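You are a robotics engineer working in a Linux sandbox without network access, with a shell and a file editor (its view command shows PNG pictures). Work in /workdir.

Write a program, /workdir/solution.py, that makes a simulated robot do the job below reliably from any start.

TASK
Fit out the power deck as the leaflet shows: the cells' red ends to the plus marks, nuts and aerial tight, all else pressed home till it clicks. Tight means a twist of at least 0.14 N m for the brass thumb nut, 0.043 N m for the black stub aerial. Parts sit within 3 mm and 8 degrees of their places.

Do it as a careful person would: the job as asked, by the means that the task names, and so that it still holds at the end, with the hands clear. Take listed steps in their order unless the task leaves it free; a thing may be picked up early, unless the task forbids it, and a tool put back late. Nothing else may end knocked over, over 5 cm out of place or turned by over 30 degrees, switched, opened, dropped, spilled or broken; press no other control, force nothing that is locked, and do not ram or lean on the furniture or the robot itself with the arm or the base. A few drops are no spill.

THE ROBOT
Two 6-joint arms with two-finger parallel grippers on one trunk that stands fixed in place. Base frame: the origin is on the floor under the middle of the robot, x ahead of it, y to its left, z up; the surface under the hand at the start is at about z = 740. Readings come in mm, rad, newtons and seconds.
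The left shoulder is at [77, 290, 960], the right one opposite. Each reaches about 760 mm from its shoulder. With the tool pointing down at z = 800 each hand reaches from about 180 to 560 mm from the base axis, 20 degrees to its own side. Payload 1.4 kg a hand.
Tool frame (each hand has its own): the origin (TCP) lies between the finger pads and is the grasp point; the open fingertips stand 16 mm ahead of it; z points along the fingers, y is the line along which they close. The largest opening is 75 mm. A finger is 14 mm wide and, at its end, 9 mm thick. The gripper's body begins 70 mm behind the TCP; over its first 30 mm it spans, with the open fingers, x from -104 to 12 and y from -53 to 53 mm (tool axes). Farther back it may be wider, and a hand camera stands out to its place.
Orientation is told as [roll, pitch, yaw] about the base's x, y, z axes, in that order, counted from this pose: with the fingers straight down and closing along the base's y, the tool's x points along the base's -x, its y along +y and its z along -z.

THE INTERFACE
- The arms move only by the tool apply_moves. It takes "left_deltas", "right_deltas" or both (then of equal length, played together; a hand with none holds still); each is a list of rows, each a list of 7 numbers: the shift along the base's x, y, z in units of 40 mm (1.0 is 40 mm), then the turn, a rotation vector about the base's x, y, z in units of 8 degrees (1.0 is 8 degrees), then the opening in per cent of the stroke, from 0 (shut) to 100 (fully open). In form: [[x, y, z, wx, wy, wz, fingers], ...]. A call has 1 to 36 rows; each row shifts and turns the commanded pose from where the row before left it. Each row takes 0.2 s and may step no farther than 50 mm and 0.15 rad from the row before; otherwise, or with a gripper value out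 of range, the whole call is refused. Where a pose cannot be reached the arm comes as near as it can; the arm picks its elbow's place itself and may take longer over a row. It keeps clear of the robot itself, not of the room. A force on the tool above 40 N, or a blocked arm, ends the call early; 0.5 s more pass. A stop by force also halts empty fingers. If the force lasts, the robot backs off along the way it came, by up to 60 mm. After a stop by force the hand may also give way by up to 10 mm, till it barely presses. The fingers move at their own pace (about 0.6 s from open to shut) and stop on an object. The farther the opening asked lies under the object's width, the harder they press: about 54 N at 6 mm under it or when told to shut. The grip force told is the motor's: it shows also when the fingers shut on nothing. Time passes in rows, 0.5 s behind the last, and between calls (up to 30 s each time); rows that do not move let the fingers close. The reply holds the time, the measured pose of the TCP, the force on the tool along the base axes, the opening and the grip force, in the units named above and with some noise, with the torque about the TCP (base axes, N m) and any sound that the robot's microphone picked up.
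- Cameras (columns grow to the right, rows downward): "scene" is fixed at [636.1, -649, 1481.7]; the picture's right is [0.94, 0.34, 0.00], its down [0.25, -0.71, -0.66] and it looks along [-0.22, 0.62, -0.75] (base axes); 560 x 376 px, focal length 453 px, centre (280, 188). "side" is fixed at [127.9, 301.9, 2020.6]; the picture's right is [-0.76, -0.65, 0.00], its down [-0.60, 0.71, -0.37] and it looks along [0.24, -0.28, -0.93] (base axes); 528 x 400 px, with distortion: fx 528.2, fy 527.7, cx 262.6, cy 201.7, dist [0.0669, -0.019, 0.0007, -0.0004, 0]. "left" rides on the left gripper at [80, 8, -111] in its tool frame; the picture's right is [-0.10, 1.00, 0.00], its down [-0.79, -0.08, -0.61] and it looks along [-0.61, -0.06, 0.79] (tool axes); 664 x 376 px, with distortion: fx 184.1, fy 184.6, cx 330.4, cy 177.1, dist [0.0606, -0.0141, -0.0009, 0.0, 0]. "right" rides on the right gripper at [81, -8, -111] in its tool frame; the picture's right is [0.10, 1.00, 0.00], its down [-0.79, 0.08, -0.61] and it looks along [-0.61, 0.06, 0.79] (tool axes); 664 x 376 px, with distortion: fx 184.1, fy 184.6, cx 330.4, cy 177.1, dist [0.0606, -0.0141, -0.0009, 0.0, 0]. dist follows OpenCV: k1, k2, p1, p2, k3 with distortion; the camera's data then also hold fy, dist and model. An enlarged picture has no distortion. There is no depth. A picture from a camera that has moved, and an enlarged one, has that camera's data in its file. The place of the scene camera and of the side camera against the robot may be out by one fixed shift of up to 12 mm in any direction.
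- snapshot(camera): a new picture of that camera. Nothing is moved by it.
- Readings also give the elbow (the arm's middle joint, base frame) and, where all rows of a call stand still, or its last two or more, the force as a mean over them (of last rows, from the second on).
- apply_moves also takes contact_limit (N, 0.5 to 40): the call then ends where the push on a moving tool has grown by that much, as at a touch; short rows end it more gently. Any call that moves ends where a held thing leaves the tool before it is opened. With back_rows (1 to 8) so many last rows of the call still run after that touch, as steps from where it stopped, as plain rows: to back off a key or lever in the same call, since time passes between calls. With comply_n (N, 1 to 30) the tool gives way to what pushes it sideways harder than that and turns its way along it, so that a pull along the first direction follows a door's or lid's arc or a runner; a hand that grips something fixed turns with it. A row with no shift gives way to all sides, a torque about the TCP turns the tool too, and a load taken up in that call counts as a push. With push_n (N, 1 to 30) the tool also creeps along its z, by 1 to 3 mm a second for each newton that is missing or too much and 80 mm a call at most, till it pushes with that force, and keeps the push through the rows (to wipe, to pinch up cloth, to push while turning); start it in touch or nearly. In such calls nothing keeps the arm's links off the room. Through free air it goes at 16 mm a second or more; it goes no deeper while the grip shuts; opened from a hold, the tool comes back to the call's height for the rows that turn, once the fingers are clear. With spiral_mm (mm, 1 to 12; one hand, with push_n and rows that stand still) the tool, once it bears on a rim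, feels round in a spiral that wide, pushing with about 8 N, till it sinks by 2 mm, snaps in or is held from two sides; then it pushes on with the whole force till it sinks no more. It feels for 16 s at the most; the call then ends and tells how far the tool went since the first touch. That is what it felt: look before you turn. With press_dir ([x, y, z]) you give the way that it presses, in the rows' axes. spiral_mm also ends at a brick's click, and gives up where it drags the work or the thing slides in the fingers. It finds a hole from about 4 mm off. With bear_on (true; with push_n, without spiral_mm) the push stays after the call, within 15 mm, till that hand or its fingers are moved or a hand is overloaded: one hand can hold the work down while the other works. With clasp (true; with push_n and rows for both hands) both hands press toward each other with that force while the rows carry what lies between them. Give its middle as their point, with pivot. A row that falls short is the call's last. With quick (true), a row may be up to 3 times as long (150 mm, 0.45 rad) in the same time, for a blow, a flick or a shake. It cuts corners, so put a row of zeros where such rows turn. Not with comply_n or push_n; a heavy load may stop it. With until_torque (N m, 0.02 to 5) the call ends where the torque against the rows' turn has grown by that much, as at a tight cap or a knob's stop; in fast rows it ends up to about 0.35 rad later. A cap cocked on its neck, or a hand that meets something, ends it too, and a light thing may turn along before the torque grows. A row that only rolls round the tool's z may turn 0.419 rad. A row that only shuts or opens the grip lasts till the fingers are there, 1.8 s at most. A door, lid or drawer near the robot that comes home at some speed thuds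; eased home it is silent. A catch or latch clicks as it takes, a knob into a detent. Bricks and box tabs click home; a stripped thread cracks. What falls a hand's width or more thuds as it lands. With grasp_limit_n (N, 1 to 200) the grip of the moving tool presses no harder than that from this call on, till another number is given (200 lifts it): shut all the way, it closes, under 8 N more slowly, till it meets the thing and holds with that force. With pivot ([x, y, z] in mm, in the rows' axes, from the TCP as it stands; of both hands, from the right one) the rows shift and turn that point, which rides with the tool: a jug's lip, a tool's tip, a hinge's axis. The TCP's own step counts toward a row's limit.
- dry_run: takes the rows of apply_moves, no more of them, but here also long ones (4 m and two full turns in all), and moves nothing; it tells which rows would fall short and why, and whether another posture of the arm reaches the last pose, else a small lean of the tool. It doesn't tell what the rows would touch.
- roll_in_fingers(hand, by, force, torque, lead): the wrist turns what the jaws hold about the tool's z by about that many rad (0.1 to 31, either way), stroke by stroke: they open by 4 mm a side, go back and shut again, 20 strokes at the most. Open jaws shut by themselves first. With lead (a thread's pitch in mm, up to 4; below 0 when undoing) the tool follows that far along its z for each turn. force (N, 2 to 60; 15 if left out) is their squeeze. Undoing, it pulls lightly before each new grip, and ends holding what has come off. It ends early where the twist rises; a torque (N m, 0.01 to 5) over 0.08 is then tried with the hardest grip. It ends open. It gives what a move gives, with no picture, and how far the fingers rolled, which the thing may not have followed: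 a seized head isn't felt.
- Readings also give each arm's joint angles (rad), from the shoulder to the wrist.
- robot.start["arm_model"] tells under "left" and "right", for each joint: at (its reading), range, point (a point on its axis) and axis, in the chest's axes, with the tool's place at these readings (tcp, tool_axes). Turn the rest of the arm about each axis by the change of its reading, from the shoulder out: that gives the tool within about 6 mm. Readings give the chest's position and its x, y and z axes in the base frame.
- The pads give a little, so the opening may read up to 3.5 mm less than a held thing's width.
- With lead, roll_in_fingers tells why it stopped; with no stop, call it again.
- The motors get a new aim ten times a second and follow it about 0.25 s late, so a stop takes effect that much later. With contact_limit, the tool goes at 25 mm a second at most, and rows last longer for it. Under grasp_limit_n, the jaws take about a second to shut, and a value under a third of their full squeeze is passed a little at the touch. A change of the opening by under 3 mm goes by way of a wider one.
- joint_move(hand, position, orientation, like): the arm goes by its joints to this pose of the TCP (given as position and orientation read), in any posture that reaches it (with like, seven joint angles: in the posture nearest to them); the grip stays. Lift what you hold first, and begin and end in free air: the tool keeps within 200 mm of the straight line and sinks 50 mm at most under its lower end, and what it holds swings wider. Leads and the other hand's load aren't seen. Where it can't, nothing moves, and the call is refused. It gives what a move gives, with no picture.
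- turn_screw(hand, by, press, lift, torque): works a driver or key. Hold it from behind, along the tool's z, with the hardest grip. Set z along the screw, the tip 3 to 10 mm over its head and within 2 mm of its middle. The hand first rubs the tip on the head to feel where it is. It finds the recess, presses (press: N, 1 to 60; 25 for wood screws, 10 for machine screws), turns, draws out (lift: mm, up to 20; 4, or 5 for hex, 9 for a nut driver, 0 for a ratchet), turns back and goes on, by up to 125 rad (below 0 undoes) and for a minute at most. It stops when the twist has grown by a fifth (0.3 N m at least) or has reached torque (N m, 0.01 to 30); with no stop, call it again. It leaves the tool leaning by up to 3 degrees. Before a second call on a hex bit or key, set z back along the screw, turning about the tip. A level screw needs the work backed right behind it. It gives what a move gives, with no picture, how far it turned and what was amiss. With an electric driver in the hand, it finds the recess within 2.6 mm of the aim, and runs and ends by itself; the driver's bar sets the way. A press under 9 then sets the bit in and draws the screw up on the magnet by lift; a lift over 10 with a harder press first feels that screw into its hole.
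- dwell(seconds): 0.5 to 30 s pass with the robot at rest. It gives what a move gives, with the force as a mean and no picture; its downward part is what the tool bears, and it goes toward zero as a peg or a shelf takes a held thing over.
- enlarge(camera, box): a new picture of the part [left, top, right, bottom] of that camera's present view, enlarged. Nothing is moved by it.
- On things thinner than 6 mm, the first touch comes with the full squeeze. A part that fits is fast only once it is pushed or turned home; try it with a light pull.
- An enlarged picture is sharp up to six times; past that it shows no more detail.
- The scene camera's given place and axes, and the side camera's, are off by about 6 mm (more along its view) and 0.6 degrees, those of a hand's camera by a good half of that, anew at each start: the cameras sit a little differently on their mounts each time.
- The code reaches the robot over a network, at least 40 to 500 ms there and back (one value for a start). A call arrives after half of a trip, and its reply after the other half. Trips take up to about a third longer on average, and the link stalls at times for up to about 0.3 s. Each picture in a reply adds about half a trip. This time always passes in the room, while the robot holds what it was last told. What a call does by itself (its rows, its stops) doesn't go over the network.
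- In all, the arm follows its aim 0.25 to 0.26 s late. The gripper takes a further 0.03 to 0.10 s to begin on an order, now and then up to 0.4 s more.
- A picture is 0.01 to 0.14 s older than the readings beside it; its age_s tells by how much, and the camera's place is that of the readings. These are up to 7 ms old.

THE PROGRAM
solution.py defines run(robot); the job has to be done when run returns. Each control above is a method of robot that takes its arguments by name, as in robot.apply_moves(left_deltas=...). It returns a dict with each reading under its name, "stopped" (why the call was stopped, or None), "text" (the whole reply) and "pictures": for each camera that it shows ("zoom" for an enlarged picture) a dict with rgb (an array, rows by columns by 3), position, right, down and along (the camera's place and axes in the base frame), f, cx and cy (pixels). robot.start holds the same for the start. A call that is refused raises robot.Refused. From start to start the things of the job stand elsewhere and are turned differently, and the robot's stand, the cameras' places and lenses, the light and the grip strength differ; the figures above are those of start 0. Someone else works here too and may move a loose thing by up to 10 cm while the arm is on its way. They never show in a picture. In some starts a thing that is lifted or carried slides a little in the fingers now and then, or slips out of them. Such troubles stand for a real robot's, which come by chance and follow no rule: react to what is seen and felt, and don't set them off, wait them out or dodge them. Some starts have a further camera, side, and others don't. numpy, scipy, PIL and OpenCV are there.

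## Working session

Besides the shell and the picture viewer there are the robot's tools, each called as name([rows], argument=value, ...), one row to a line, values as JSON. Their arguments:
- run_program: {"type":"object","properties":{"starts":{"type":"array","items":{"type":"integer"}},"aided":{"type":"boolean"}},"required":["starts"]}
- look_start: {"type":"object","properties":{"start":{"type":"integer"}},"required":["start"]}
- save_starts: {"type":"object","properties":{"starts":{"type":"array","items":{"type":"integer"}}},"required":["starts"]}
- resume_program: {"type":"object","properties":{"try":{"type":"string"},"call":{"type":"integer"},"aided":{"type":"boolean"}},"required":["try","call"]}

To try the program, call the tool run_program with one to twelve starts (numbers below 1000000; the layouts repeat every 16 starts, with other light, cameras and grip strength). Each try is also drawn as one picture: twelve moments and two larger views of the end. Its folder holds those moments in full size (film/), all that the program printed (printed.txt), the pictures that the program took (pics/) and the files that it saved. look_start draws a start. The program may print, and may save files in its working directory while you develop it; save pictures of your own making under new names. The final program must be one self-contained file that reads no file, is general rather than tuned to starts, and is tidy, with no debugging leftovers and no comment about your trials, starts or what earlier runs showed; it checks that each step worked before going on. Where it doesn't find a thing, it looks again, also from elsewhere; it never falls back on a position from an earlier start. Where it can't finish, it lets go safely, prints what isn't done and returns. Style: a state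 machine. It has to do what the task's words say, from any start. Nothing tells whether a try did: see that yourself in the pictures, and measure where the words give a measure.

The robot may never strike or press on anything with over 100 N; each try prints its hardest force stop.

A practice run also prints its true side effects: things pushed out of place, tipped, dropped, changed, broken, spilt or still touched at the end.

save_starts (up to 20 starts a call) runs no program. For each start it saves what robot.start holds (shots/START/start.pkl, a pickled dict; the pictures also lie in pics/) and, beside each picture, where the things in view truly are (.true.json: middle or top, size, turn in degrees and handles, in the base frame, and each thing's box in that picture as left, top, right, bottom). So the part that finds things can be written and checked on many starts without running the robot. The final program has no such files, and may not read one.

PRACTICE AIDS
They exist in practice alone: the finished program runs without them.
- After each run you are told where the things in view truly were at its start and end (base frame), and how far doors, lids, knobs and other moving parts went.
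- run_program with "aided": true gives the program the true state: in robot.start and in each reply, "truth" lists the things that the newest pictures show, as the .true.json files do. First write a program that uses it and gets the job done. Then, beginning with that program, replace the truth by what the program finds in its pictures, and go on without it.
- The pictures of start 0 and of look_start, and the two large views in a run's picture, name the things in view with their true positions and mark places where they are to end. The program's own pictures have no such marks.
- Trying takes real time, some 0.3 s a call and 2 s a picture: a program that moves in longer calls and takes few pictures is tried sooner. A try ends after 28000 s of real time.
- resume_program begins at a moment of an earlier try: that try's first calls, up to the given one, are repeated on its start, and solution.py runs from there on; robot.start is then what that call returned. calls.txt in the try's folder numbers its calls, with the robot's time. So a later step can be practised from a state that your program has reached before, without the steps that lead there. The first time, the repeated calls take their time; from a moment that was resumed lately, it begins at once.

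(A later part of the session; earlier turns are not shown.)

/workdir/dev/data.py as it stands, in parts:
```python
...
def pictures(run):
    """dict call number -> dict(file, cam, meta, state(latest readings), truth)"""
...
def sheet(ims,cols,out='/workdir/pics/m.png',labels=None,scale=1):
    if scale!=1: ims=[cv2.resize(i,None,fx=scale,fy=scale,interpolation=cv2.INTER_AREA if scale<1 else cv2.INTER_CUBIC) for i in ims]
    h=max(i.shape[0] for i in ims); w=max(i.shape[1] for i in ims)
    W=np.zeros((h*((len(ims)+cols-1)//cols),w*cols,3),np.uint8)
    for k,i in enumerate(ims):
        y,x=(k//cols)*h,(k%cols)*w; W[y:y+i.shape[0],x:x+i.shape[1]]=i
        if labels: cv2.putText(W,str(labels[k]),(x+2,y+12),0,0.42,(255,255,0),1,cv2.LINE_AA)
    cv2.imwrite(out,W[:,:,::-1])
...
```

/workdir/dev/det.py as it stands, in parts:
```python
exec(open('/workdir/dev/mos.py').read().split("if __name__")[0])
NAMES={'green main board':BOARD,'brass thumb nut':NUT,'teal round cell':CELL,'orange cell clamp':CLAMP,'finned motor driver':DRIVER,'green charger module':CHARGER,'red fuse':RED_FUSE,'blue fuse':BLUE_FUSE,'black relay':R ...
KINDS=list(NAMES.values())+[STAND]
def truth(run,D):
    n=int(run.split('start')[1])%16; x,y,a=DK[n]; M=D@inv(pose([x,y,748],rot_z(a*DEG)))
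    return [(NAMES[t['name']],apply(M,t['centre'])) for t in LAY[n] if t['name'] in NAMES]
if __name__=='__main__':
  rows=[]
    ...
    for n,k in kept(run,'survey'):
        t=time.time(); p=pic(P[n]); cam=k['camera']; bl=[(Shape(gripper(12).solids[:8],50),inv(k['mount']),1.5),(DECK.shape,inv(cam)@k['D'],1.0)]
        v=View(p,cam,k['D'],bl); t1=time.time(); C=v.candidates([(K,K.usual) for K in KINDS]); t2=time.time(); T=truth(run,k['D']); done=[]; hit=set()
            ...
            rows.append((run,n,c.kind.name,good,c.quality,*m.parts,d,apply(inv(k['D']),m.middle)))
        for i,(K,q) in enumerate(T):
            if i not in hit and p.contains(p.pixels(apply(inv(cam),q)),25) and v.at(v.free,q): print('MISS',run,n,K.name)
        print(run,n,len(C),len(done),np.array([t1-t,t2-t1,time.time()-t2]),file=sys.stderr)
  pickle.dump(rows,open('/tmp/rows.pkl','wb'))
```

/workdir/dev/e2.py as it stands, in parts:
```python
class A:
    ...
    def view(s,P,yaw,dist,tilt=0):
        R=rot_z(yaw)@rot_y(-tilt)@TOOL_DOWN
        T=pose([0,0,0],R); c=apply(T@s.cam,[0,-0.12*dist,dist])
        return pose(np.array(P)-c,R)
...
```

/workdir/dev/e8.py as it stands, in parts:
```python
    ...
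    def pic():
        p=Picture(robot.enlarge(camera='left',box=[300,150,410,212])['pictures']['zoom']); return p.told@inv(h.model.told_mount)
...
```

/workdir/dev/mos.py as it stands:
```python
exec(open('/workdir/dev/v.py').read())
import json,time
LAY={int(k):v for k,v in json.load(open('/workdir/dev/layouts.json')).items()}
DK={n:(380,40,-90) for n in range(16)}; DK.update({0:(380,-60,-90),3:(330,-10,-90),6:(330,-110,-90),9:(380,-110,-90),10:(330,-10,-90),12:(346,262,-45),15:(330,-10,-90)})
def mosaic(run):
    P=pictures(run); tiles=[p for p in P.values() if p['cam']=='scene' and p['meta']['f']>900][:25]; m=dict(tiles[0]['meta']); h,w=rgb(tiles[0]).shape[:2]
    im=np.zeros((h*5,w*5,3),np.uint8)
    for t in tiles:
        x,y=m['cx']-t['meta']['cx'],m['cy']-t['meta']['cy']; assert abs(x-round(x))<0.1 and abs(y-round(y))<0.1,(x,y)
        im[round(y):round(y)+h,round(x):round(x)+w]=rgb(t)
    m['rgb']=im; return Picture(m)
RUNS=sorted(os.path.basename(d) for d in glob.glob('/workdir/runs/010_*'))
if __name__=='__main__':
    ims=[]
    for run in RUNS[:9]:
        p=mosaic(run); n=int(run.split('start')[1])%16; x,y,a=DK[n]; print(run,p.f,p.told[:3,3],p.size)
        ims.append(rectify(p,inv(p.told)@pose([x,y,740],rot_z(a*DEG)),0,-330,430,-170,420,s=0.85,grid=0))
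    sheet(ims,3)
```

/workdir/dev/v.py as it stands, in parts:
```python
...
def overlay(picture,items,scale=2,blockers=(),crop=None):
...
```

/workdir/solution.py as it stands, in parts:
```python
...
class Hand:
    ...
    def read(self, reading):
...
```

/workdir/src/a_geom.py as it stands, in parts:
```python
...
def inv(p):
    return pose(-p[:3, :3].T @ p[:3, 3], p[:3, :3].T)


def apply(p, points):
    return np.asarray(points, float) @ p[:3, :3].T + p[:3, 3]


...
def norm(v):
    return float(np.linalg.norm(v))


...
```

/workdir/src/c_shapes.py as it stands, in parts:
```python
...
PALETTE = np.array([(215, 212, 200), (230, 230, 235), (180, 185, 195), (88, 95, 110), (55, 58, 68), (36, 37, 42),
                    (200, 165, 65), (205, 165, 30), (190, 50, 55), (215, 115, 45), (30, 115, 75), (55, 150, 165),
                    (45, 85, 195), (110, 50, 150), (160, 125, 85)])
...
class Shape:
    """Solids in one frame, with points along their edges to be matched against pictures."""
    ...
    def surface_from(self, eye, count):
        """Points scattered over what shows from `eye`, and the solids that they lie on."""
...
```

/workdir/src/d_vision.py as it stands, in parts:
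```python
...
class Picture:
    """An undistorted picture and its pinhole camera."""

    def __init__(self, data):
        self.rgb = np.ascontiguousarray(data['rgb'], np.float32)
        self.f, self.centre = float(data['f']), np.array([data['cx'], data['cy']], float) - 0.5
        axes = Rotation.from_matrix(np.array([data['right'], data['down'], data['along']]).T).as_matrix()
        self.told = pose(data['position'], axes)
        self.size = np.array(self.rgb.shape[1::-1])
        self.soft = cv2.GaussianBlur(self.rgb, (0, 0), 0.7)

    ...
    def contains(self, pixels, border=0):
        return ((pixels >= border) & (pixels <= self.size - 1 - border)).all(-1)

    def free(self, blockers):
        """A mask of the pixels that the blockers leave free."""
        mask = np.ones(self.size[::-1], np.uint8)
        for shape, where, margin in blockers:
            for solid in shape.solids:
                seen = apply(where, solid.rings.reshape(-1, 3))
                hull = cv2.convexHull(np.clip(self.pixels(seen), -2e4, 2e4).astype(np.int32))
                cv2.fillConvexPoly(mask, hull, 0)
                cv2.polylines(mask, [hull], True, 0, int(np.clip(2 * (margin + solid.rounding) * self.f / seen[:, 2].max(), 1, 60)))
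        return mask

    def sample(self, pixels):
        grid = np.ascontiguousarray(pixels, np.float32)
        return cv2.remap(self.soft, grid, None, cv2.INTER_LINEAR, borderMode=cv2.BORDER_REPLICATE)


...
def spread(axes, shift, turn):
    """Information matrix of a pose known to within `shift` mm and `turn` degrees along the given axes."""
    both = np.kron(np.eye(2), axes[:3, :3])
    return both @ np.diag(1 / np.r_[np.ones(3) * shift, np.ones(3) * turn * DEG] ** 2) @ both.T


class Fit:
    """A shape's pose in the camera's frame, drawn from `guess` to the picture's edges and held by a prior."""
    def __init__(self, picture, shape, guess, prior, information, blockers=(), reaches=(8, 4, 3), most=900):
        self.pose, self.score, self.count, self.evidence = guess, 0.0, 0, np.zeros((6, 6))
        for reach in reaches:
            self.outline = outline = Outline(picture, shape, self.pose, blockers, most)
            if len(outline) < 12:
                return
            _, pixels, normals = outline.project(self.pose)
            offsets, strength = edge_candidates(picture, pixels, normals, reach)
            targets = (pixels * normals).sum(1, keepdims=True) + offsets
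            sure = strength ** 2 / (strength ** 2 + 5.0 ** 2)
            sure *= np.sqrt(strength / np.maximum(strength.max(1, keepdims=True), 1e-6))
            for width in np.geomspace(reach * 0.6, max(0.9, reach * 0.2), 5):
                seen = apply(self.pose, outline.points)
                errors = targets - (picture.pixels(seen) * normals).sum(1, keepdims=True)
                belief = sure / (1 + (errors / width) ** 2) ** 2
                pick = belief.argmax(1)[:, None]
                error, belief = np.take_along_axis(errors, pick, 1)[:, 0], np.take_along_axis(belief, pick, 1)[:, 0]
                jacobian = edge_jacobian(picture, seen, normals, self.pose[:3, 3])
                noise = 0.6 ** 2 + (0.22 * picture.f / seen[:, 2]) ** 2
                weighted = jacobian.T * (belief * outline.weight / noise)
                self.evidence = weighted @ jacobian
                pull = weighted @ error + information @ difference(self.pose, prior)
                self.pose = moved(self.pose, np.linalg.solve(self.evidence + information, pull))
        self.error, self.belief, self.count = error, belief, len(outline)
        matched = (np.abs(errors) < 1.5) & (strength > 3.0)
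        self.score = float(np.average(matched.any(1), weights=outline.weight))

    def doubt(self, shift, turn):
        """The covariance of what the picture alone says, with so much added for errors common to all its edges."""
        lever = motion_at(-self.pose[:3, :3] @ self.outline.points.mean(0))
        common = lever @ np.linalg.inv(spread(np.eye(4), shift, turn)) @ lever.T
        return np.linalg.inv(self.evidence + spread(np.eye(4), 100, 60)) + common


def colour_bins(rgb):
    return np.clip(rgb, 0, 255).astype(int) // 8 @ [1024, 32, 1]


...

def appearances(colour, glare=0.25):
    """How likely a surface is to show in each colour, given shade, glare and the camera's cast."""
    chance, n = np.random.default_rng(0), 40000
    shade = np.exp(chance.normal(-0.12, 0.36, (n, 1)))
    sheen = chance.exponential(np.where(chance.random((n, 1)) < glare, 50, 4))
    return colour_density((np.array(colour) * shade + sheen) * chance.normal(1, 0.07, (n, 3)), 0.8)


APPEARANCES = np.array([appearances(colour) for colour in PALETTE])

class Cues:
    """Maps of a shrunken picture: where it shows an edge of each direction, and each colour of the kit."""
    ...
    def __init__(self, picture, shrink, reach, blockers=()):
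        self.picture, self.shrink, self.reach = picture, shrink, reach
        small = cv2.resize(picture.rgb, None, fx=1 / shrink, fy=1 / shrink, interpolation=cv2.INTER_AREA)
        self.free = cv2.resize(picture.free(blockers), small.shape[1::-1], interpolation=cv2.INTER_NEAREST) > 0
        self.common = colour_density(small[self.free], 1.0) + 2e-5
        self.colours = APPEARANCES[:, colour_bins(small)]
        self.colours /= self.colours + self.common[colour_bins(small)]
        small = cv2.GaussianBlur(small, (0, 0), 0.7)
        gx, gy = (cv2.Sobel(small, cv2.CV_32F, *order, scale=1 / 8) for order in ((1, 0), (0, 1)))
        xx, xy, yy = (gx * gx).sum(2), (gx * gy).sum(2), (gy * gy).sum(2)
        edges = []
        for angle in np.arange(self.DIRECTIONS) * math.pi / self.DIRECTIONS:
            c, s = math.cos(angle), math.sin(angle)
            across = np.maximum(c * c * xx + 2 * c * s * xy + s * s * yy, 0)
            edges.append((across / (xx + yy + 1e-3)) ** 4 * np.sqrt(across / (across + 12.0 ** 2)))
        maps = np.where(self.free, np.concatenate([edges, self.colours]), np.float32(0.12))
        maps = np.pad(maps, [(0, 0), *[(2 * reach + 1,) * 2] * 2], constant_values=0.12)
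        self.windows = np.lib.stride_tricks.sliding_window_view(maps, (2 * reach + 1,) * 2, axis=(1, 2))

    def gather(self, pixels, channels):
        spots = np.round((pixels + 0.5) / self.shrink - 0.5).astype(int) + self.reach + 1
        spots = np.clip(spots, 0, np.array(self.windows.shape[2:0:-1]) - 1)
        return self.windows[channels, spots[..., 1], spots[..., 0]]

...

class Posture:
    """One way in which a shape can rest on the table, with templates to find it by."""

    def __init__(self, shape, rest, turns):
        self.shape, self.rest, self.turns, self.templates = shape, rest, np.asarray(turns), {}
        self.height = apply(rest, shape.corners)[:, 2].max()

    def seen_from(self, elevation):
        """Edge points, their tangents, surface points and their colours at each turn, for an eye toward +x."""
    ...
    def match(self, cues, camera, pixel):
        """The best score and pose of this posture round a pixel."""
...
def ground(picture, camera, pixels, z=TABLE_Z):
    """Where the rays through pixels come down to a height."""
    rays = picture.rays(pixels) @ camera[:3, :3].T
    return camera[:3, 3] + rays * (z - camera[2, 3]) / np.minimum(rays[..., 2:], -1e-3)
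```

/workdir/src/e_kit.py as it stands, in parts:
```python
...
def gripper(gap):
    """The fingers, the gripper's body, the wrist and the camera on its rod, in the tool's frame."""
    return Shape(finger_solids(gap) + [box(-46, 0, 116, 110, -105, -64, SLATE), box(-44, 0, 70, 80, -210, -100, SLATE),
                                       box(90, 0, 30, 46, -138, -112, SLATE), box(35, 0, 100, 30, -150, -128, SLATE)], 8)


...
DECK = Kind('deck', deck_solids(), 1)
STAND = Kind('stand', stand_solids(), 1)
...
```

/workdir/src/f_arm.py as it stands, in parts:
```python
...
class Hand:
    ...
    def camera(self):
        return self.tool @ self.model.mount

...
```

View /workdir/pics/m.png

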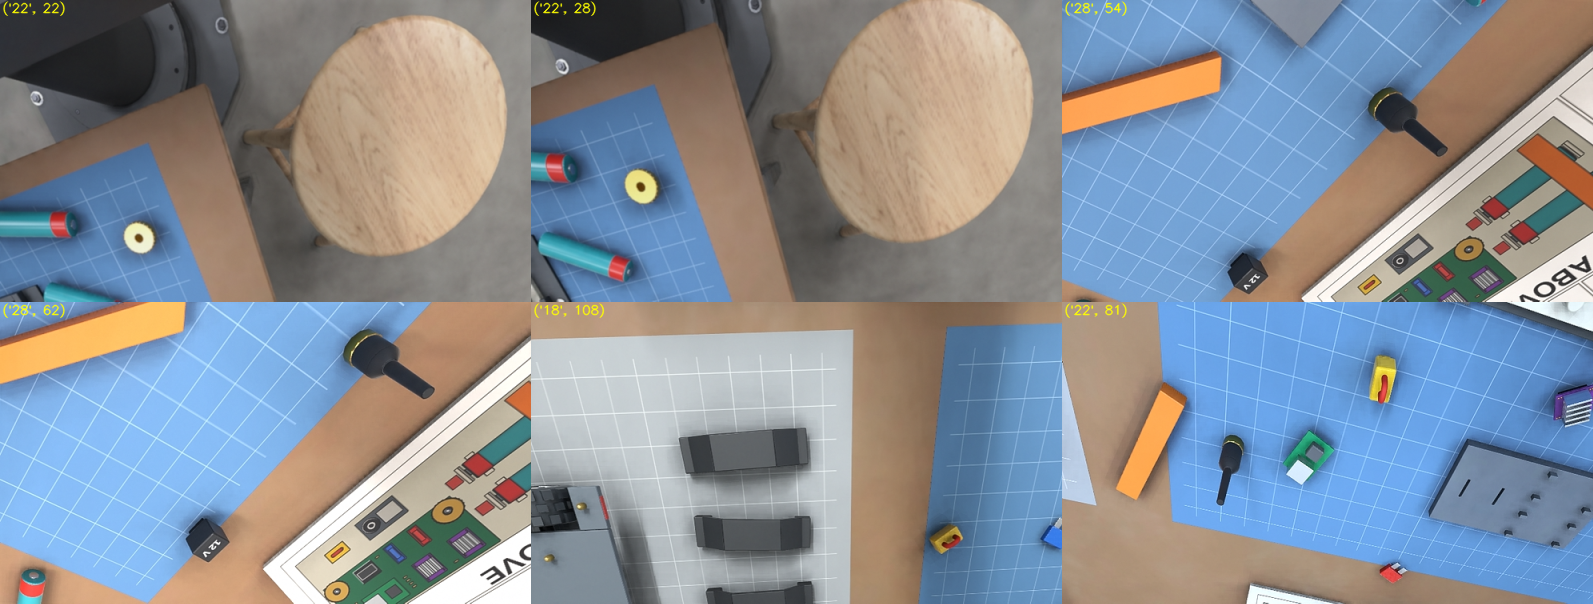

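```bash
cd /workdir; python3 - <<'E'
s=open('src/d_vision.py').read()
s=s.replace('''                weighted = jacobian.T * (belief * outline.weight / noise)
''','''                weights = belief * outline.weight / noise
                # Glare and blur make a whole outline swell or shrink, which must not be taken for nearness.
                swell = weights * outline.is_outline
                weighted = jacobian.T * weights - np.outer(swell @ jacobian, swell) / (swell.sum() + 5 / noise.mean())
''')
s=s.replace('''def appearances(colour, glare=0.25):''','''def appearances(colour, glare):''')
s=s.replace("shade = np.exp(chance.normal(-0.12, 0.36, (n, 1)))","shade = np.exp(chance.normal(0, 0.42, (n, 1)))")
s=s.replace("APPEARANCES = np.array([appearances(colour) for colour in PALETTE])","APPEARANCES = np.array([appearances(colour, 0.6 if k in (BRASS, STEEL) else 0.25) for k, colour in enumerate(PALETTE)])")
s=s.replace('''    def __init__(self, data):
        self.rgb = np.ascontiguousarray(data['rgb'], np.float32)''','''    def __init__(self, data, balance=1.0):
        self.rgb = np.ascontiguousarray(data['rgb'] * balance, np.float32)''')
a=s.index('    def free(self, blockers):'); b=s.index('    def sample(self')
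s=s[:a]+'''    def covered(self, things):
        """A mask of the pixels that these (shape, pose, margin) cover."""
        mask = np.zeros(self.size[::-1], np.uint8)
        for shape, where, margin in things:
            for solid in shape.solids:
                seen = apply(where, solid.rings.reshape(-1, 3))
                if seen[:, 2].max() > 20:
                    hull = cv2.convexHull(np.clip(np.round(self.pixels(seen)), -2e4, 2e4).astype(np.int32))
                    cv2.fillConvexPoly(mask, hull, 1)
                    cv2.polylines(mask, [hull], True, 1, max(1, round(2 * (margin + solid.rounding) * self.f / seen[:, 2].max())))
        return mask > 0

'''+s[b:]
s=s.replace("self.free = cv2.resize(picture.free(blockers), small.shape[1::-1], interpolation=cv2.INTER_NEAREST) > 0","free = cv2.resize(picture.covered(blockers).astype(np.uint8), small.shape[1::-1]) == 0")
s=s.replace("small[self.free]","small[free]").replace("np.where(self.free,","np.where(free,")
s=s.replace('''        self.colours = APPEARANCES[:, colour_bins(small)]
        self.colours /= self.colours + self.common[colour_bins(small)]
''','''        colours = self.likeness(np.arange(len(PALETTE))[:, None, None], small)
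''').replace("np.concatenate([edges, self.colours])","np.concatenate([edges, colours])")
s=s.replace('''    def gather(self''','''    def likeness(self, colours, rgb):
        """How much more these pixels look like the given colours of the kit than like the picture at large."""
        likely = APPEARANCES[colours, colour_bins(rgb)]
        return likely / (likely + self.common[colour_bins(rgb)])

    def gather(self''')
s=s.replace("+ 2e-5","+ 1e-5").replace("small[free], 1.0) + 1e-5","small[free], 1.0) * 0.5 + 1e-5")
open('src/d_vision.py','w').write(s)
E
cat > src/g_find.py <<'E'


# ---------------------------------------------------------------------------
# Finding things
# ---------------------------------------------------------------------------

class Thing:
    """Something on the bench: its pose, the covariance of that, and how well it matched when last seen."""

    def __init__(self, kind, where, covariance=None, quality=1.0):
        self.kind, self.pose, self.covariance, self.quality = kind, where, covariance, quality

    @property
    def middle(self):
        return apply(self.pose, self.kind.middle)

    def near(self, other, margin=0.0):
        return norm(other.middle - self.middle) < other.kind.radius + self.kind.radius + margin

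    def blocker(self, camera, margin=0.5):
        return self.kind.shape, inv(camera) @ self.pose, margin


class Match:
    """A thing fitted to a view near where it was thought to be."""

    def __init__(self, view, thing, others=()):
        shape, picture, axes = thing.kind.shape, view.picture, np.kron(np.eye(2), view.camera[:3, :3])
        blockers = view.blockers + [other.blocker(view.camera) for other in others if other.near(thing, 20)]
        guess, information = inv(view.camera) @ thing.pose, axes.T @ np.linalg.inv(thing.covariance) @ axes
        self.fit = fit = Fit(picture, shape, guess, guess, information, blockers, (8, 5, 3), 300)
        self.thing, self.likeness, self.shown = Thing(thing.kind, view.camera @ fit.pose, thing.covariance, 0.0), 0.0, 0.0
        if fit.count < 30:
            return
        self.thing.covariance = axes @ np.linalg.inv(np.linalg.inv(fit.doubt(0.4, 0.5)) + information) @ axes.T
        surface, solids = shape.surface_from(inv(fit.pose)[:3, 3], 150)
        shown = view.at(view.free, apply(self.thing.pose, surface))
        colours = view.cues.likeness(shape.colours[solids], picture.sample(picture.pixels(apply(fit.pose, surface))[None])[0])
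        self.shown = shown.mean()
        self.likeness = fit.score ** 1.5 * math.sqrt(colours[shown].sum() / max(shown.sum(), 1)) * min(1, 0.2 + self.shown)
        self.inside, self.around = view.masks(thing.kind.shape, fit.pose)
        self.parts = fit.score, colours[shown].mean() if shown.any() else 0, self.shown  # dev

    def rate(self, explained):
        """The quality of the match: a thing also has to end where its shape does."""
        if self.likeness:
            self.thing.quality = self.likeness * min(1.0, explained.flat[self.around].mean() + 0.05) ** 2
        return self.thing.quality


class View:
    """A picture of the bench from a known place, with masks of what is free to see and of the bare table."""

    def __init__(self, picture, camera, deck, blockers):
        self.picture, self.camera, self.blockers = picture, camera, blockers
        self.cues = Cues(picture, 2, 16, blockers)
        self.free = ~picture.covered(blockers)
        red, green, blue = np.moveaxis(cv2.medianBlur(picture.rgb.clip(0, 255).astype(np.uint8), 7).astype(np.float32), 2, 0)
        light = red + green + blue + 1
        warmth, plain = (red - blue) / light, np.abs(green / light - 0.33) < 0.04
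        table_or_mat = plain & (((warmth > 0.08) & (warmth < 0.28)) | ((warmth < -0.13) & (warmth > -0.45)))
        light /= np.median(light[table_or_mat]) if table_or_mat.mean() > 0.02 else 350
        pixels = np.mgrid[:picture.size[1], :picture.size[0]][::-1].transpose(1, 2, 0)
        in_front = apply(inv(deck), ground(picture, camera, pixels))[..., 1] < 220
        bare = (table_or_mat & (light > 0.45)) | (plain & (np.abs(warmth) < 0.13) & (light > 1.05) & in_front)
        _, labels, sizes, _ = cv2.connectedComponentsWithStats(bare.astype(np.uint8), connectivity=4)
        self.bare = bare & (sizes[labels, cv2.CC_STAT_AREA] > 2500)
        self.explained = self.bare | ~self.free

    def at(self, mask, points):
        """A mask's values where these points show; false outside the picture."""
        pixels = np.round(self.picture.pixels(apply(inv(self.camera), points))).astype(int)
        x, y = np.moveaxis(np.clip(pixels, 0, self.picture.size - 1), -1, 0)
        return self.picture.contains(pixels) & mask[y, x]

    def masks(self, shape, where):
        """The pixels of a shape and those of a narrow band round it, as flat indices."""
        inside = self.picture.covered([(shape, where, 0)]).astype(np.uint8)
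        inner, outer = (cv2.dilate(inside, np.ones((2 * round(mm * self.picture.f / where[2, 3]) + 1,) * 2)) for mm in (2, 5))
        return np.flatnonzero(inside), np.flatnonzero(outer > inner)

    def explain(self, thing):
        self.explained |= self.picture.covered([thing.blocker(self.camera, 2.5)])

    def candidates(self, postures, doubt):
        """Rough matches of (kind, posture) pairs wherever the picture shows something not yet explained."""
        picture, found = self.picture, []
        step = self.cues.shrink * (2 * self.cues.reach + 1)
        busy = cv2.blur((~self.explained).astype(np.float32), (step + 10, step + 10))
        for pixel in np.mgrid[step // 2:picture.size[0]:step, step // 3:picture.size[1]:step].reshape(2, -1).T:
            if busy[pixel[1], pixel[0]] < 0.01 or norm(ground(picture, self.camera, pixel) - self.camera[:3, 3]) > 800:
                continue
            for kind, posture in postures:
                score, where = posture.match(self.cues, self.camera, pixel)
                if score > 0.13:
                    found.append(Thing(kind, where, doubt(where), score))
        kept = []
        for thing in sorted(found, key=lambda thing: -thing.quality):
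            rivals = [other for other in kept if norm(other.middle - thing.middle) < 0.8 * other.kind.radius]
            if not any(other.kind is thing.kind or other.quality > 2.2 * thing.quality for other in rivals):
                _, around = self.masks(thing.kind.shape, inv(self.camera) @ thing.pose)
                if len(around) and self.explained.flat[around].mean() > (0.1 if thing.quality > 0.35 else 0.45):
                    kept.append(thing)
        return kept

    def find(self, postures, doubt):
        """The things that the picture shows, each pixel going to the best match."""
        matches, found = [Match(self, thing) for thing in self.candidates(postures, doubt)], []
        taken = np.zeros(self.free.size, bool)
        while matches:
            best = max(matches, key=lambda match: match.rate(self.explained))
            if best.thing.quality < 0.3:
                break
            best.thing.match = best  # dev
            found.append(best.thing)
            self.explain(best.thing)
            taken[best.inside] |= best.thing.kind is not STAND
            matches = [m for m in matches if m is not best and m.likeness and taken[m.inside].mean() < 0.4]
        return found
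E
python3 - <<'E'
s=open('/workdir/dev/det.py').read()
a=s.index('        v=View'); b=s.index("        for i,(K,q) in enumerate(T):\n            if i not")
s=s[:a]+'''        v=View(p,cam,k['D'],bl); t1=time.time(); F=v.find([(K,K.usual) for K in KINDS],lambda w:np.linalg.inv(spread(np.eye(4),[4,4,3],[2.5,2.5,8]))); T=truth(run,k['D']); hit=set()
        for m in F:
            d,i=min([(norm((m.middle-q)[:2]),i) for i,(K,q) in enumerate(T) if K is m.kind] or [(0,-1)])
            good=d<16 if i>=0 else norm(apply(inv(k['D']),m.middle)[:2]-[20,140])<60
            if good: hit.add(i)
            rows.append((run,n,m.kind.name,good,m.quality,*m.match.parts,m.match.likeness,d,apply(inv(k['D']),m.middle)))
'''+s[b:]
s=s.replace("print(run,n,len(C),len(done),np.array([t1-t,t2-t1,time.time()-t2]),file=sys.stderr)","times.append(time.time()-t)").replace("rows=[]","rows=[]; times=[]")
s+='''  print('time',np.mean(times))
  for name in sorted({r[2] for r in rows}):
    for good in (True,False):
        rs=[r for r in rows if r[2]==name and r[3]==good]; rs.sort(key=lambda r:r[4]*(1 if good else -1))
        if good and rs: print(name,len(rs),'median',np.median([r[4:10] for r in rs],0))
        for r in rs[:1 if good else 3]: print('   ','ok ' if good else 'BAD%d'%len(rs),r[0][-2:],r[1],np.array(r[4:10]),r[10].round())
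'''
open('/workdir/dev/det.py','w').write(s)
E
python3 dev/det.py 012_start17 012_start18 012_start22 012_start28
```

```text
MISS 012_start18 30 board
MISS 012_start18 40 driver
MISS 012_start18 42 driver
MISS 012_start18 44 driver
MISS 012_start22 63 driver
MISS 012_start22 65 driver
MISS 012_start22 67 driver
MISS 012_start22 69 driver
MISS 012_start22 71 driver
time 2.3074219064279036
aerial 18 median [0.85 0.92 0.92 1.   0.85 3.19]
    ok  18 48 [0.51 0.73 0.78 0.73 0.51 9.16] [117. 204.  21.]
arming link 13 median [0.77 0.91 0.81 1.   0.77 3.15]
    ok  18 36 [0.4  0.91 0.8  0.89 0.78 2.9 ] [246.   9.   9.]
blue fuse 15 median [0.85 0.94 0.88 1.   0.85 1.91]
    ok  28 74 [0.41 0.88 0.86 1.   0.77 6.08] [-13. 194.  -5.]
    BAD1 22 30 [  0.45   0.92   0.67   0.64   0.61 289.41] [-175.  149.   -5.]
board 18 median [0.63 0.86 0.82 0.72 0.69 2.14]
    ok  28 52 [0.39 0.71 0.8  0.6  0.43 2.06] [-196.  193.    7.]
cell 40 median [0.68 0.92 0.84 1.   0.7  3.12]
    ok  17 34 [0.32 0.69 0.79 0.43 0.32 5.21] [141. 118.   2.]
charger 7 median [0.75 0.92 0.81 1.   0.78 2.34]
    ok  17 110 [0.54 0.92 0.79 1.   0.78 2.  ] [319. 141.  -1.]
    BAD2 22 83 [  0.33   0.62   0.47   0.87   0.33 492.28] [-314.   38.   -0.]
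    BAD2 22 85 [  0.31   0.56   0.55   0.9    0.31 314.71] [272. 460.  -1.]
clamp 18 median [0.67 0.96 0.79 0.96 0.81 2.52]
    ok  17 40 [0.31 0.97 0.94 0.93 0.92 2.51] [260.  89.  -4.]
    BAD2 28 66 [ 0.42  0.72  0.59  0.68  0.42 16.3 ] [126. 122.  -3.]
    BAD2 28 134 [  0.3    0.65   0.63   0.89   0.42 352.7 ] [487. 155.  -2.]
driver 23 median [0.65 0.92 0.6  1.   0.65 2.32]
    ok  18 34 [0.37 0.97 0.56 0.97 0.72 2.34] [  69. -118.   -1.]
    BAD3 18 110 [  0.41   0.69   0.51   0.98   0.41 472.21] [535. -41.   2.]
    BAD3 28 34 [  0.39   0.62   0.63   1.     0.39 178.4 ] [401. -34.   0.]
    BAD3 18 110 [  0.3    0.58   0.46   1.     0.3  297.77] [365. -80.  -0.]
receiver 13 median [0.76 0.89 0.87 1.   0.8  2.77]
    ok  28 30 [0.33 0.54 0.8  0.83 0.35 3.02] [ -57. -106.   -1.]
    BAD11 22 81 [  0.57   0.82   0.92   0.83   0.71 469.48] [171. 331.   2.]
    BAD11 28 32 [  0.53   0.78   0.88   0.62   0.53 236.27] [-33. 131.   3.]
    BAD11 28 34 [  0.51   0.71   0.7    1.     0.51 474.2 ] [417. -52.   7.]
red fuse 13 median [0.89 0.97 0.86 1.   0.89 1.98]
    ok  18 28 [0.75 0.89 0.79 1.   0.75 4.19] [-232.  -38.   -7.]
    BAD3 18 112 [  0.35   0.65   0.63   1.     0.42 436.56] [182. 113.  -7.]
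    BAD3 28 70 [  0.35   0.66   0.59   1.     0.41 477.78] [281. 167.  -6.]
    BAD3 18 34 [  0.33   0.54   0.9    0.69   0.33 174.82] [-122.  104.   -6.]
relay 22 median [0.85 0.96 0.9  1.   0.86 2.63]
    ok  28 72 [0.31 0.5  0.91 0.71 0.31 5.31] [189. 245.   3.]
    BAD19 18 110 [  0.79   0.89   0.89   1.     0.79 355.93] [360. -64.   8.]
    BAD19 28 26 [  0.67   0.83   0.77   0.84   0.67 262.45] [-40. 128.   4.]
    BAD19 18 44 [  0.56   0.82   0.57   1.     0.56 185.58] [-6. 88.  1.]
stand 19 median [0.71 0.92 0.72 1.   0.72 0.  ]
    ok  28 74 [0.3  0.52 0.65 0.79 0.3  0.  ] [  6. 150.   6.]
    BAD3 18 110 [0.43 0.72 0.48 0.95 0.43 0.  ] [374. -51. -17.]
    BAD3 18 112 [0.42 0.78 0.65 0.55 0.42 0.  ] [510.  51.  -5.]
    BAD3 28 34 [0.31 0.64 0.4  1.   0.33 0.  ] [387. -66.  -4.]
thumb nut 33 median [0.78 0.96 0.74 1.   0.78 1.81]
    ok  22 22 [0.46 0.84 0.35 1.   0.46 0.88] [-230.  -66.   -3.]
```

```bash
cd /workdir; cat > dev/t.py <<'E'
exec(open('/workdir/dev/det.py').read().split("if __name__")[0])
L=[('18',110),('18',44),('22',65),('28',26),('22',81),('18',30)]; ims=[]
for r,n in L:
    run='012_start'+r; p=pic(pictures(run)[n]); k=dict(kept(run))[n]; cam=k['camera']; bl=[(Shape(gripper(12).solids[:8],50),inv(k['mount']),1.5),(DECK.shape,inv(cam)@k['D'],1.0)]
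    v=View(p,cam,k['D'],bl); F=v.find([(K,K.usual) for K in KINDS],lambda w:np.linalg.inv(spread(np.eye(4),[4,4,3],[2.5,2.5,8])))
    im=overlay(p,[(m.kind.shape,inv(cam)@m.pose) for m in F],1); cs,_=cv2.findContours(v.bare.astype(np.uint8),cv2.RETR_LIST,cv2.CHAIN_APPROX_NONE); cv2.drawContours(im,cs,-1,(255,0,0),1)
    for m in F: cv2.putText(im,'%s %.2f'%(m.kind.name,m.quality),tuple(p.pixels(apply(inv(cam),m.middle)).astype(int)+[10,30]),0,0.45,(255,255,0),1,cv2.LINE_AA)
    ims.append(im)
sheet(ims,3,labels=L,scale=0.9)
E
python3 dev/t.py
```

```text
Traceback (most recent call last):
  File "/workdir/dev/t.py", line 1, in <module>
    exec(open('/workdir/dev/det.py').read().split("if __name__")[0])
    ~~~~^^^^^^^^^^^^^^^^^^^^^^^^^^^^^^^^^^^^^^^^^^^^^^^^^^^^^^^^^^^^
  File "<string>", line 1
    exec(open('/workdir/dev/mos.py').read().split("
                                                  ^
SyntaxError: unterminated string literal (detected at line 1)
```

View /workdir/pics/m.png

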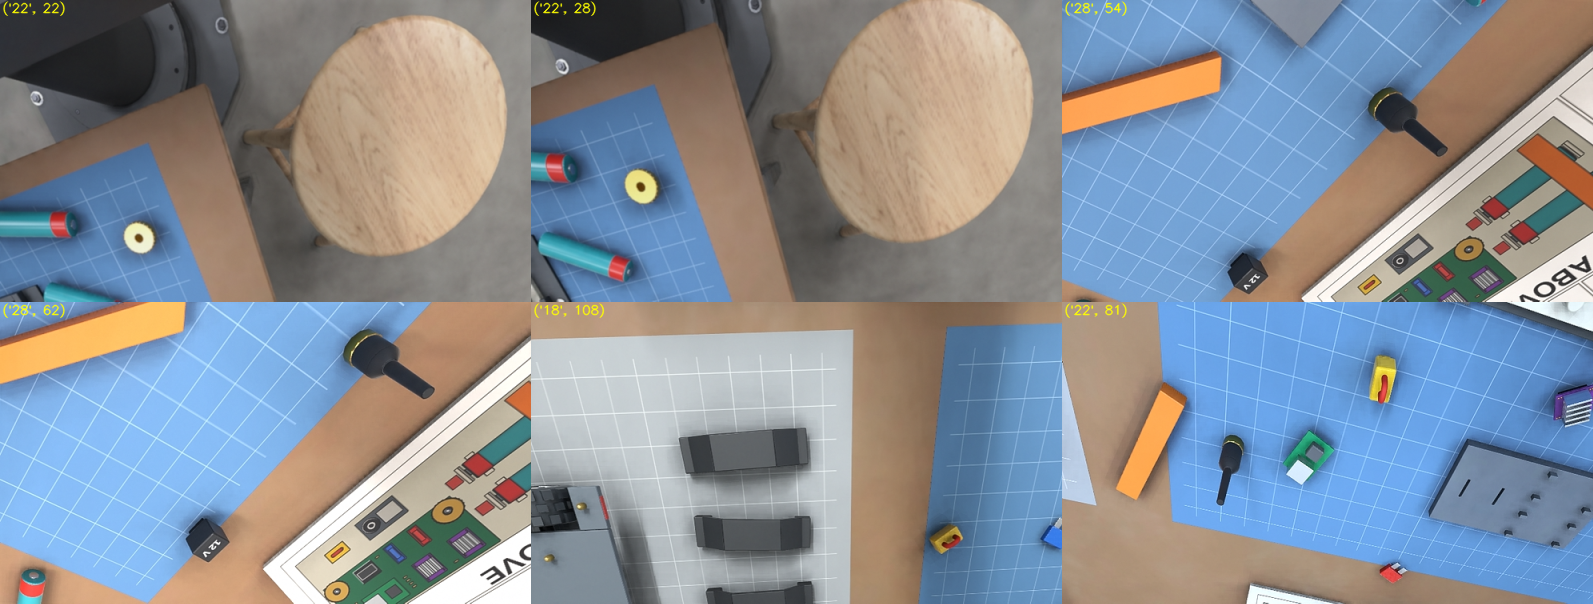

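```bash
cd /workdir; python3 - <<'E'
s=open('dev/det.py').read(); a=s.index("if __name__=='__main__':")
m=open('dev/mos.py').read().split('def mosaic')[0]
open('dev/base.py','w').write(m+s[s.index('\n')+1:a])
open('dev/det.py','w').write("exec(open('/workdir/dev/base.py').read())\n"+s[a:])
E
sed -i "1s/.*/exec(open('\/workdir\/dev\/base.py').read())/" dev/t.py; python3 dev/t.py
```

```text
(no output)
```

View /workdir/pics/m.png

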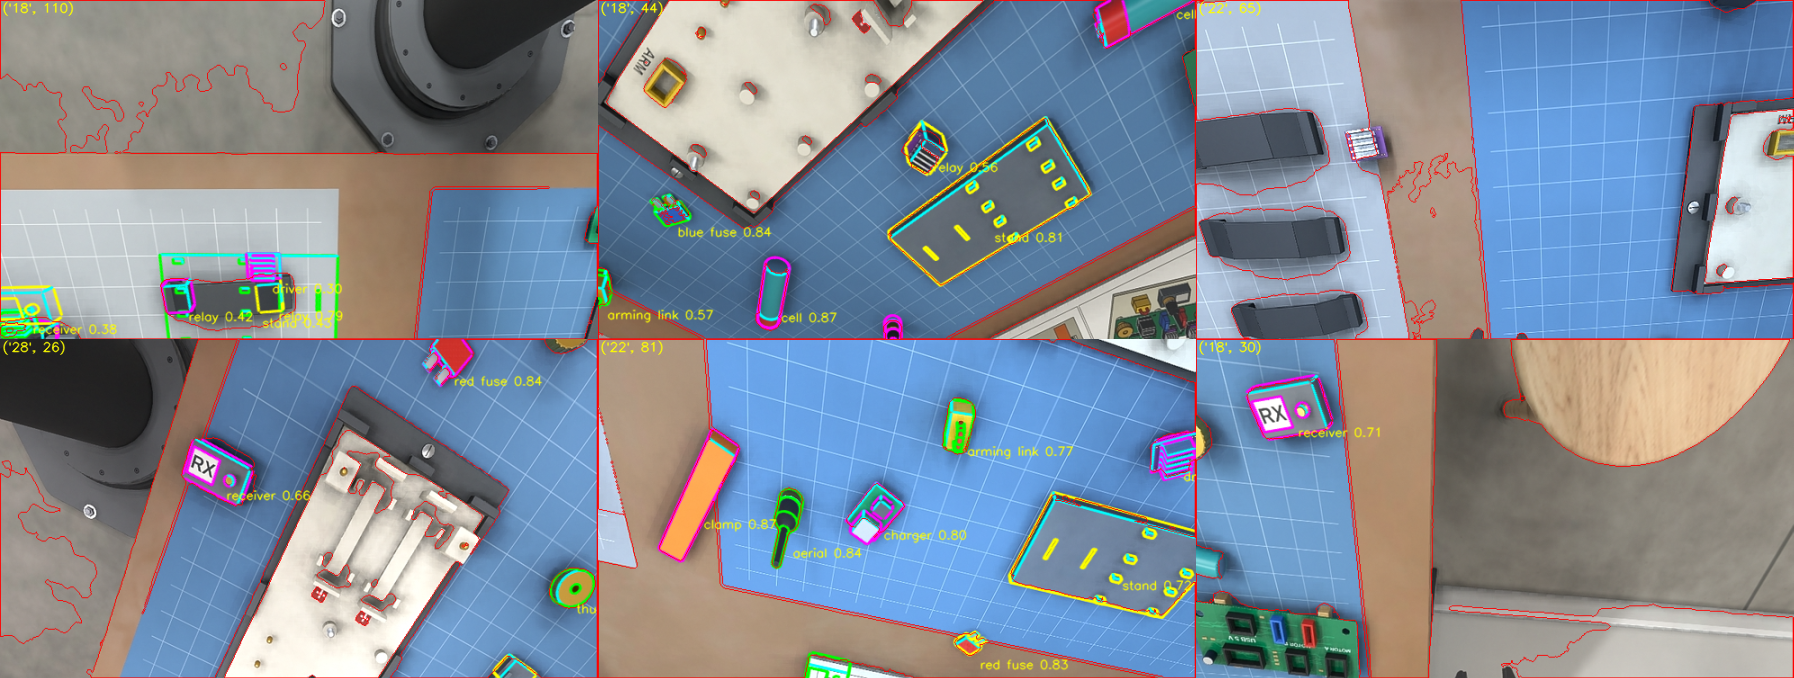

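```bash
cd /workdir; python3 - <<'E'
s=open('src/d_vision.py').read()
s=s.replace('''def appearances(colour, glare):''','''def appearances(colour, metal):''')
s=s.replace("shade = np.exp(chance.normal(0, 0.42, (n, 1)))","shade = np.exp(chance.normal(-0.2, 0.65, (n, 1)) if metal else chance.normal(0, 0.42, (n, 1)))")
s=s.replace("< glare, 50, 4","< (0.5 if metal else 0.2), 50, 4")
s=s.replace("appearances(colour, 0.6 if k in (BRASS, STEEL) else 0.25)","appearances(colour, k in (BRASS, STEEL))")
s=s.replace('''class Posture:''','''def white_balance(picture, shape, where):
    """Gains that take the camera's colour cast off the cream parts of a shape."""
    surface, solids = shape.surface_from(inv(where)[:3, 3], 400)
    pixels = picture.pixels(apply(where, surface))
    rgb = picture.sample(pixels[None])[0][picture.contains(pixels) & (shape.colours[solids] == CREAM)]
    rgb = rgb[(rgb.max(1) < 245) & (rgb.min(1) > 110)]
    if len(rgb) < 15:
        return np.ones(3)
    gains = np.median(PALETTE[CREAM] / rgb * rgb.mean(1, keepdims=True), axis=0)
    return gains / gains.mean()


class Posture:''')
open('src/d_vision.py','w').write(s)
s=open('src/g_find.py').read()
s=s.replace('''        self.shown = shown.mean()
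        self.likeness = fit.score ** 1.5 * math.sqrt(colours[shown].sum() / max(shown.sum(), 1)) * min(1, 0.2 + self.shown)
        self.inside, self.around = view.masks(thing.kind.shape, fit.pose)
''','''        self.inside, self.around = view.masks(thing.kind.shape, fit.pose)
        self.shown = picture.contains(picture.pixels(apply(fit.pose, surface)), 14).mean() * shown.mean() ** 0.5
        solid = min(1.0, 1.35 - view.bare.flat[self.inside].mean())
        self.likeness = fit.score ** 1.5 * min(1, 0.2 + colours[shown].sum() / max(shown.sum(), 1)) * self.shown * solid
''')
s=s.replace('''other.kind is thing.kind or other.quality > 2.2 * thing.quality for''','''other.kind is thing.kind or other.quality > 3.5 * thing.quality for''')
s=s.replace('''            self.explain(best.thing)
''','''            if best.thing.quality > 0.5:
                self.explain(best.thing)
''')
open('src/g_find.py','w').write(s)
s=open('dev/base.py').read()
s+='''
def survey_view(run,n,k,P,bal={}):
    side=P[n]['cam']
    if (run,side) not in bal:
        for n2,k2 in kept(run,'survey'):
            if P[n2]['cam']==side:
                g=white_balance(pic(P[n2]),DECK.shape,inv(k2['camera'])@k2['D'])
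                if (g!=1).any(): bal[run,side]=g; print(run,side,g); break
    m=dict(P[n]['meta']); m['rgb']=rgb(P[n]); p=Picture(m,bal.get((run,side),1.0)); cam=k['camera']
    return View(p,cam,k['D'],[(Shape(gripper(12).solids[:8],50),inv(k['mount']),1.5),(DECK.shape,inv(cam)@k['D'],1.0)])
'''
open('dev/base.py','w').write(s)
s=open('dev/det.py').read()
a=s.index("t=time.time(); p=pic"); b=s.index("t1=time.time()")
s=s[:a]+"t=time.time(); v=survey_view(run,n,k,P); p=v.picture; cam=v.camera; "+s[b:]
s=s.replace("q)),25)","q)),45)")
open('dev/det.py','w').write(s)
E
python3 dev/det.py 012_start17 012_start18 012_start22 012_start28
```

```text
012_start17 left [1.   1.   1.01]
012_start18 left [0.99 1.   1.01]
012_start22 left [1.02 1.01 0.97]
012_start22 right [1.08 1.   0.92]
012_start28 left [0.99 1.01 1.  ]
MISS 012_start28 50 board
time 3.091557825153524
aerial 15 median [0.89 0.92 0.95 1.   0.89 3.16]
    ok  28 64 [0.48 0.93 0.96 0.54 0.48 2.61] [ 80. 248.  22.]
    BAD1 22 63 [  0.4    0.79   0.38   1.     0.4  241.44] [323. -40.  21.]
arming link 9 median [0.86 0.91 0.83 1.   0.86 3.13]
    ok  17 46 [0.4  0.87 0.83 0.5  0.4  2.54] [132. 208.   9.]
blue fuse 14 median [0.77 0.94 0.89 1.   0.79 1.69]
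    ok  17 110 [0.38 0.94 0.72 1.   0.38 1.24] [271. 176.  -5.]
board 14 median [0.47 0.86 0.81 0.65 0.51 2.28]
    ok  22 83 [0.31 0.86 0.84 0.41 0.33 4.17] [-180.  167.    7.]
cell 32 median [0.71 0.89 0.84 1.   0.71 2.99]
    ok  18 36 [0.3  0.97 0.79 0.32 0.3  1.99] [-139.  104.    1.]
charger 7 median [0.76 0.92 0.82 1.   0.86 2.32]
    ok  22 85 [0.34 0.9  0.73 0.43 0.34 4.09] [161. 170.   0.]
clamp 13 median [0.74 0.96 0.84 0.92 0.74 6.04]
    ok  28 62 [0.36 0.95 0.43 0.75 0.36 7.22] [133. 116.  -2.]
driver 28 median [0.6  0.88 0.7  1.   0.63 2.66]
    ok  28 24 [0.32 0.85 0.74 0.43 0.32 6.1 ] [229.   9.   1.]
receiver 12 median [0.83 0.89 0.88 1.   0.84 2.53]
    ok  28 26 [0.73 0.85 0.83 1.   0.79 3.15] [ -57. -106.   -3.]
    BAD6 17 106 [  0.32   0.67   0.59   1.     0.32 326.49] [226. -23.   2.]
    BAD6 17 40 [  0.32   0.52   0.64   1.     0.32 266.76] [-26. 163.   0.]
    BAD6 18 48 [  0.31   0.56   0.55   1.     0.31 228.6 ] [-61. 166.   6.]
red fuse 13 median [0.94 0.97 0.86 1.   0.94 1.98]
    ok  18 22 [0.55 0.91 0.84 1.   0.55 1.25] [-229.  -36.   -7.]
    BAD2 18 112 [  0.33   0.65   0.62   0.89   0.39 436.56] [182. 113.  -7.]
    BAD2 28 68 [  0.3    0.62   0.67   1.     0.43 320.49] [ 28. 243. -11.]
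relay 17 median [0.85 0.97 0.9  1.   0.91 1.78]
    ok  17 32 [0.33 0.99 0.85 0.33 0.33 0.84] [ 18. -94.   5.]
    BAD6 18 34 [  0.53   0.68   0.75   1.     0.53 235.68] [-58. 130.   4.]
    BAD6 18 36 [  0.47   0.74   0.54   1.     0.47 240.25] [-59. 134.   5.]
    BAD6 17 46 [  0.44   0.66   0.62   1.     0.44 244.72] [-26. 147.   5.]
stand 19 median [0.74 0.92 0.73 1.   0.78 0.  ]
    ok  28 74 [0.35 0.84 0.69 0.52 0.35 0.  ] [  7. 145.   5.]
thumb nut 30 median [0.87 0.96 0.76 1.   0.87 1.92]
    ok  22 22 [0.31 0.84 0.64 1.   0.31 1.07] [-230.  -66.   -2.]
```

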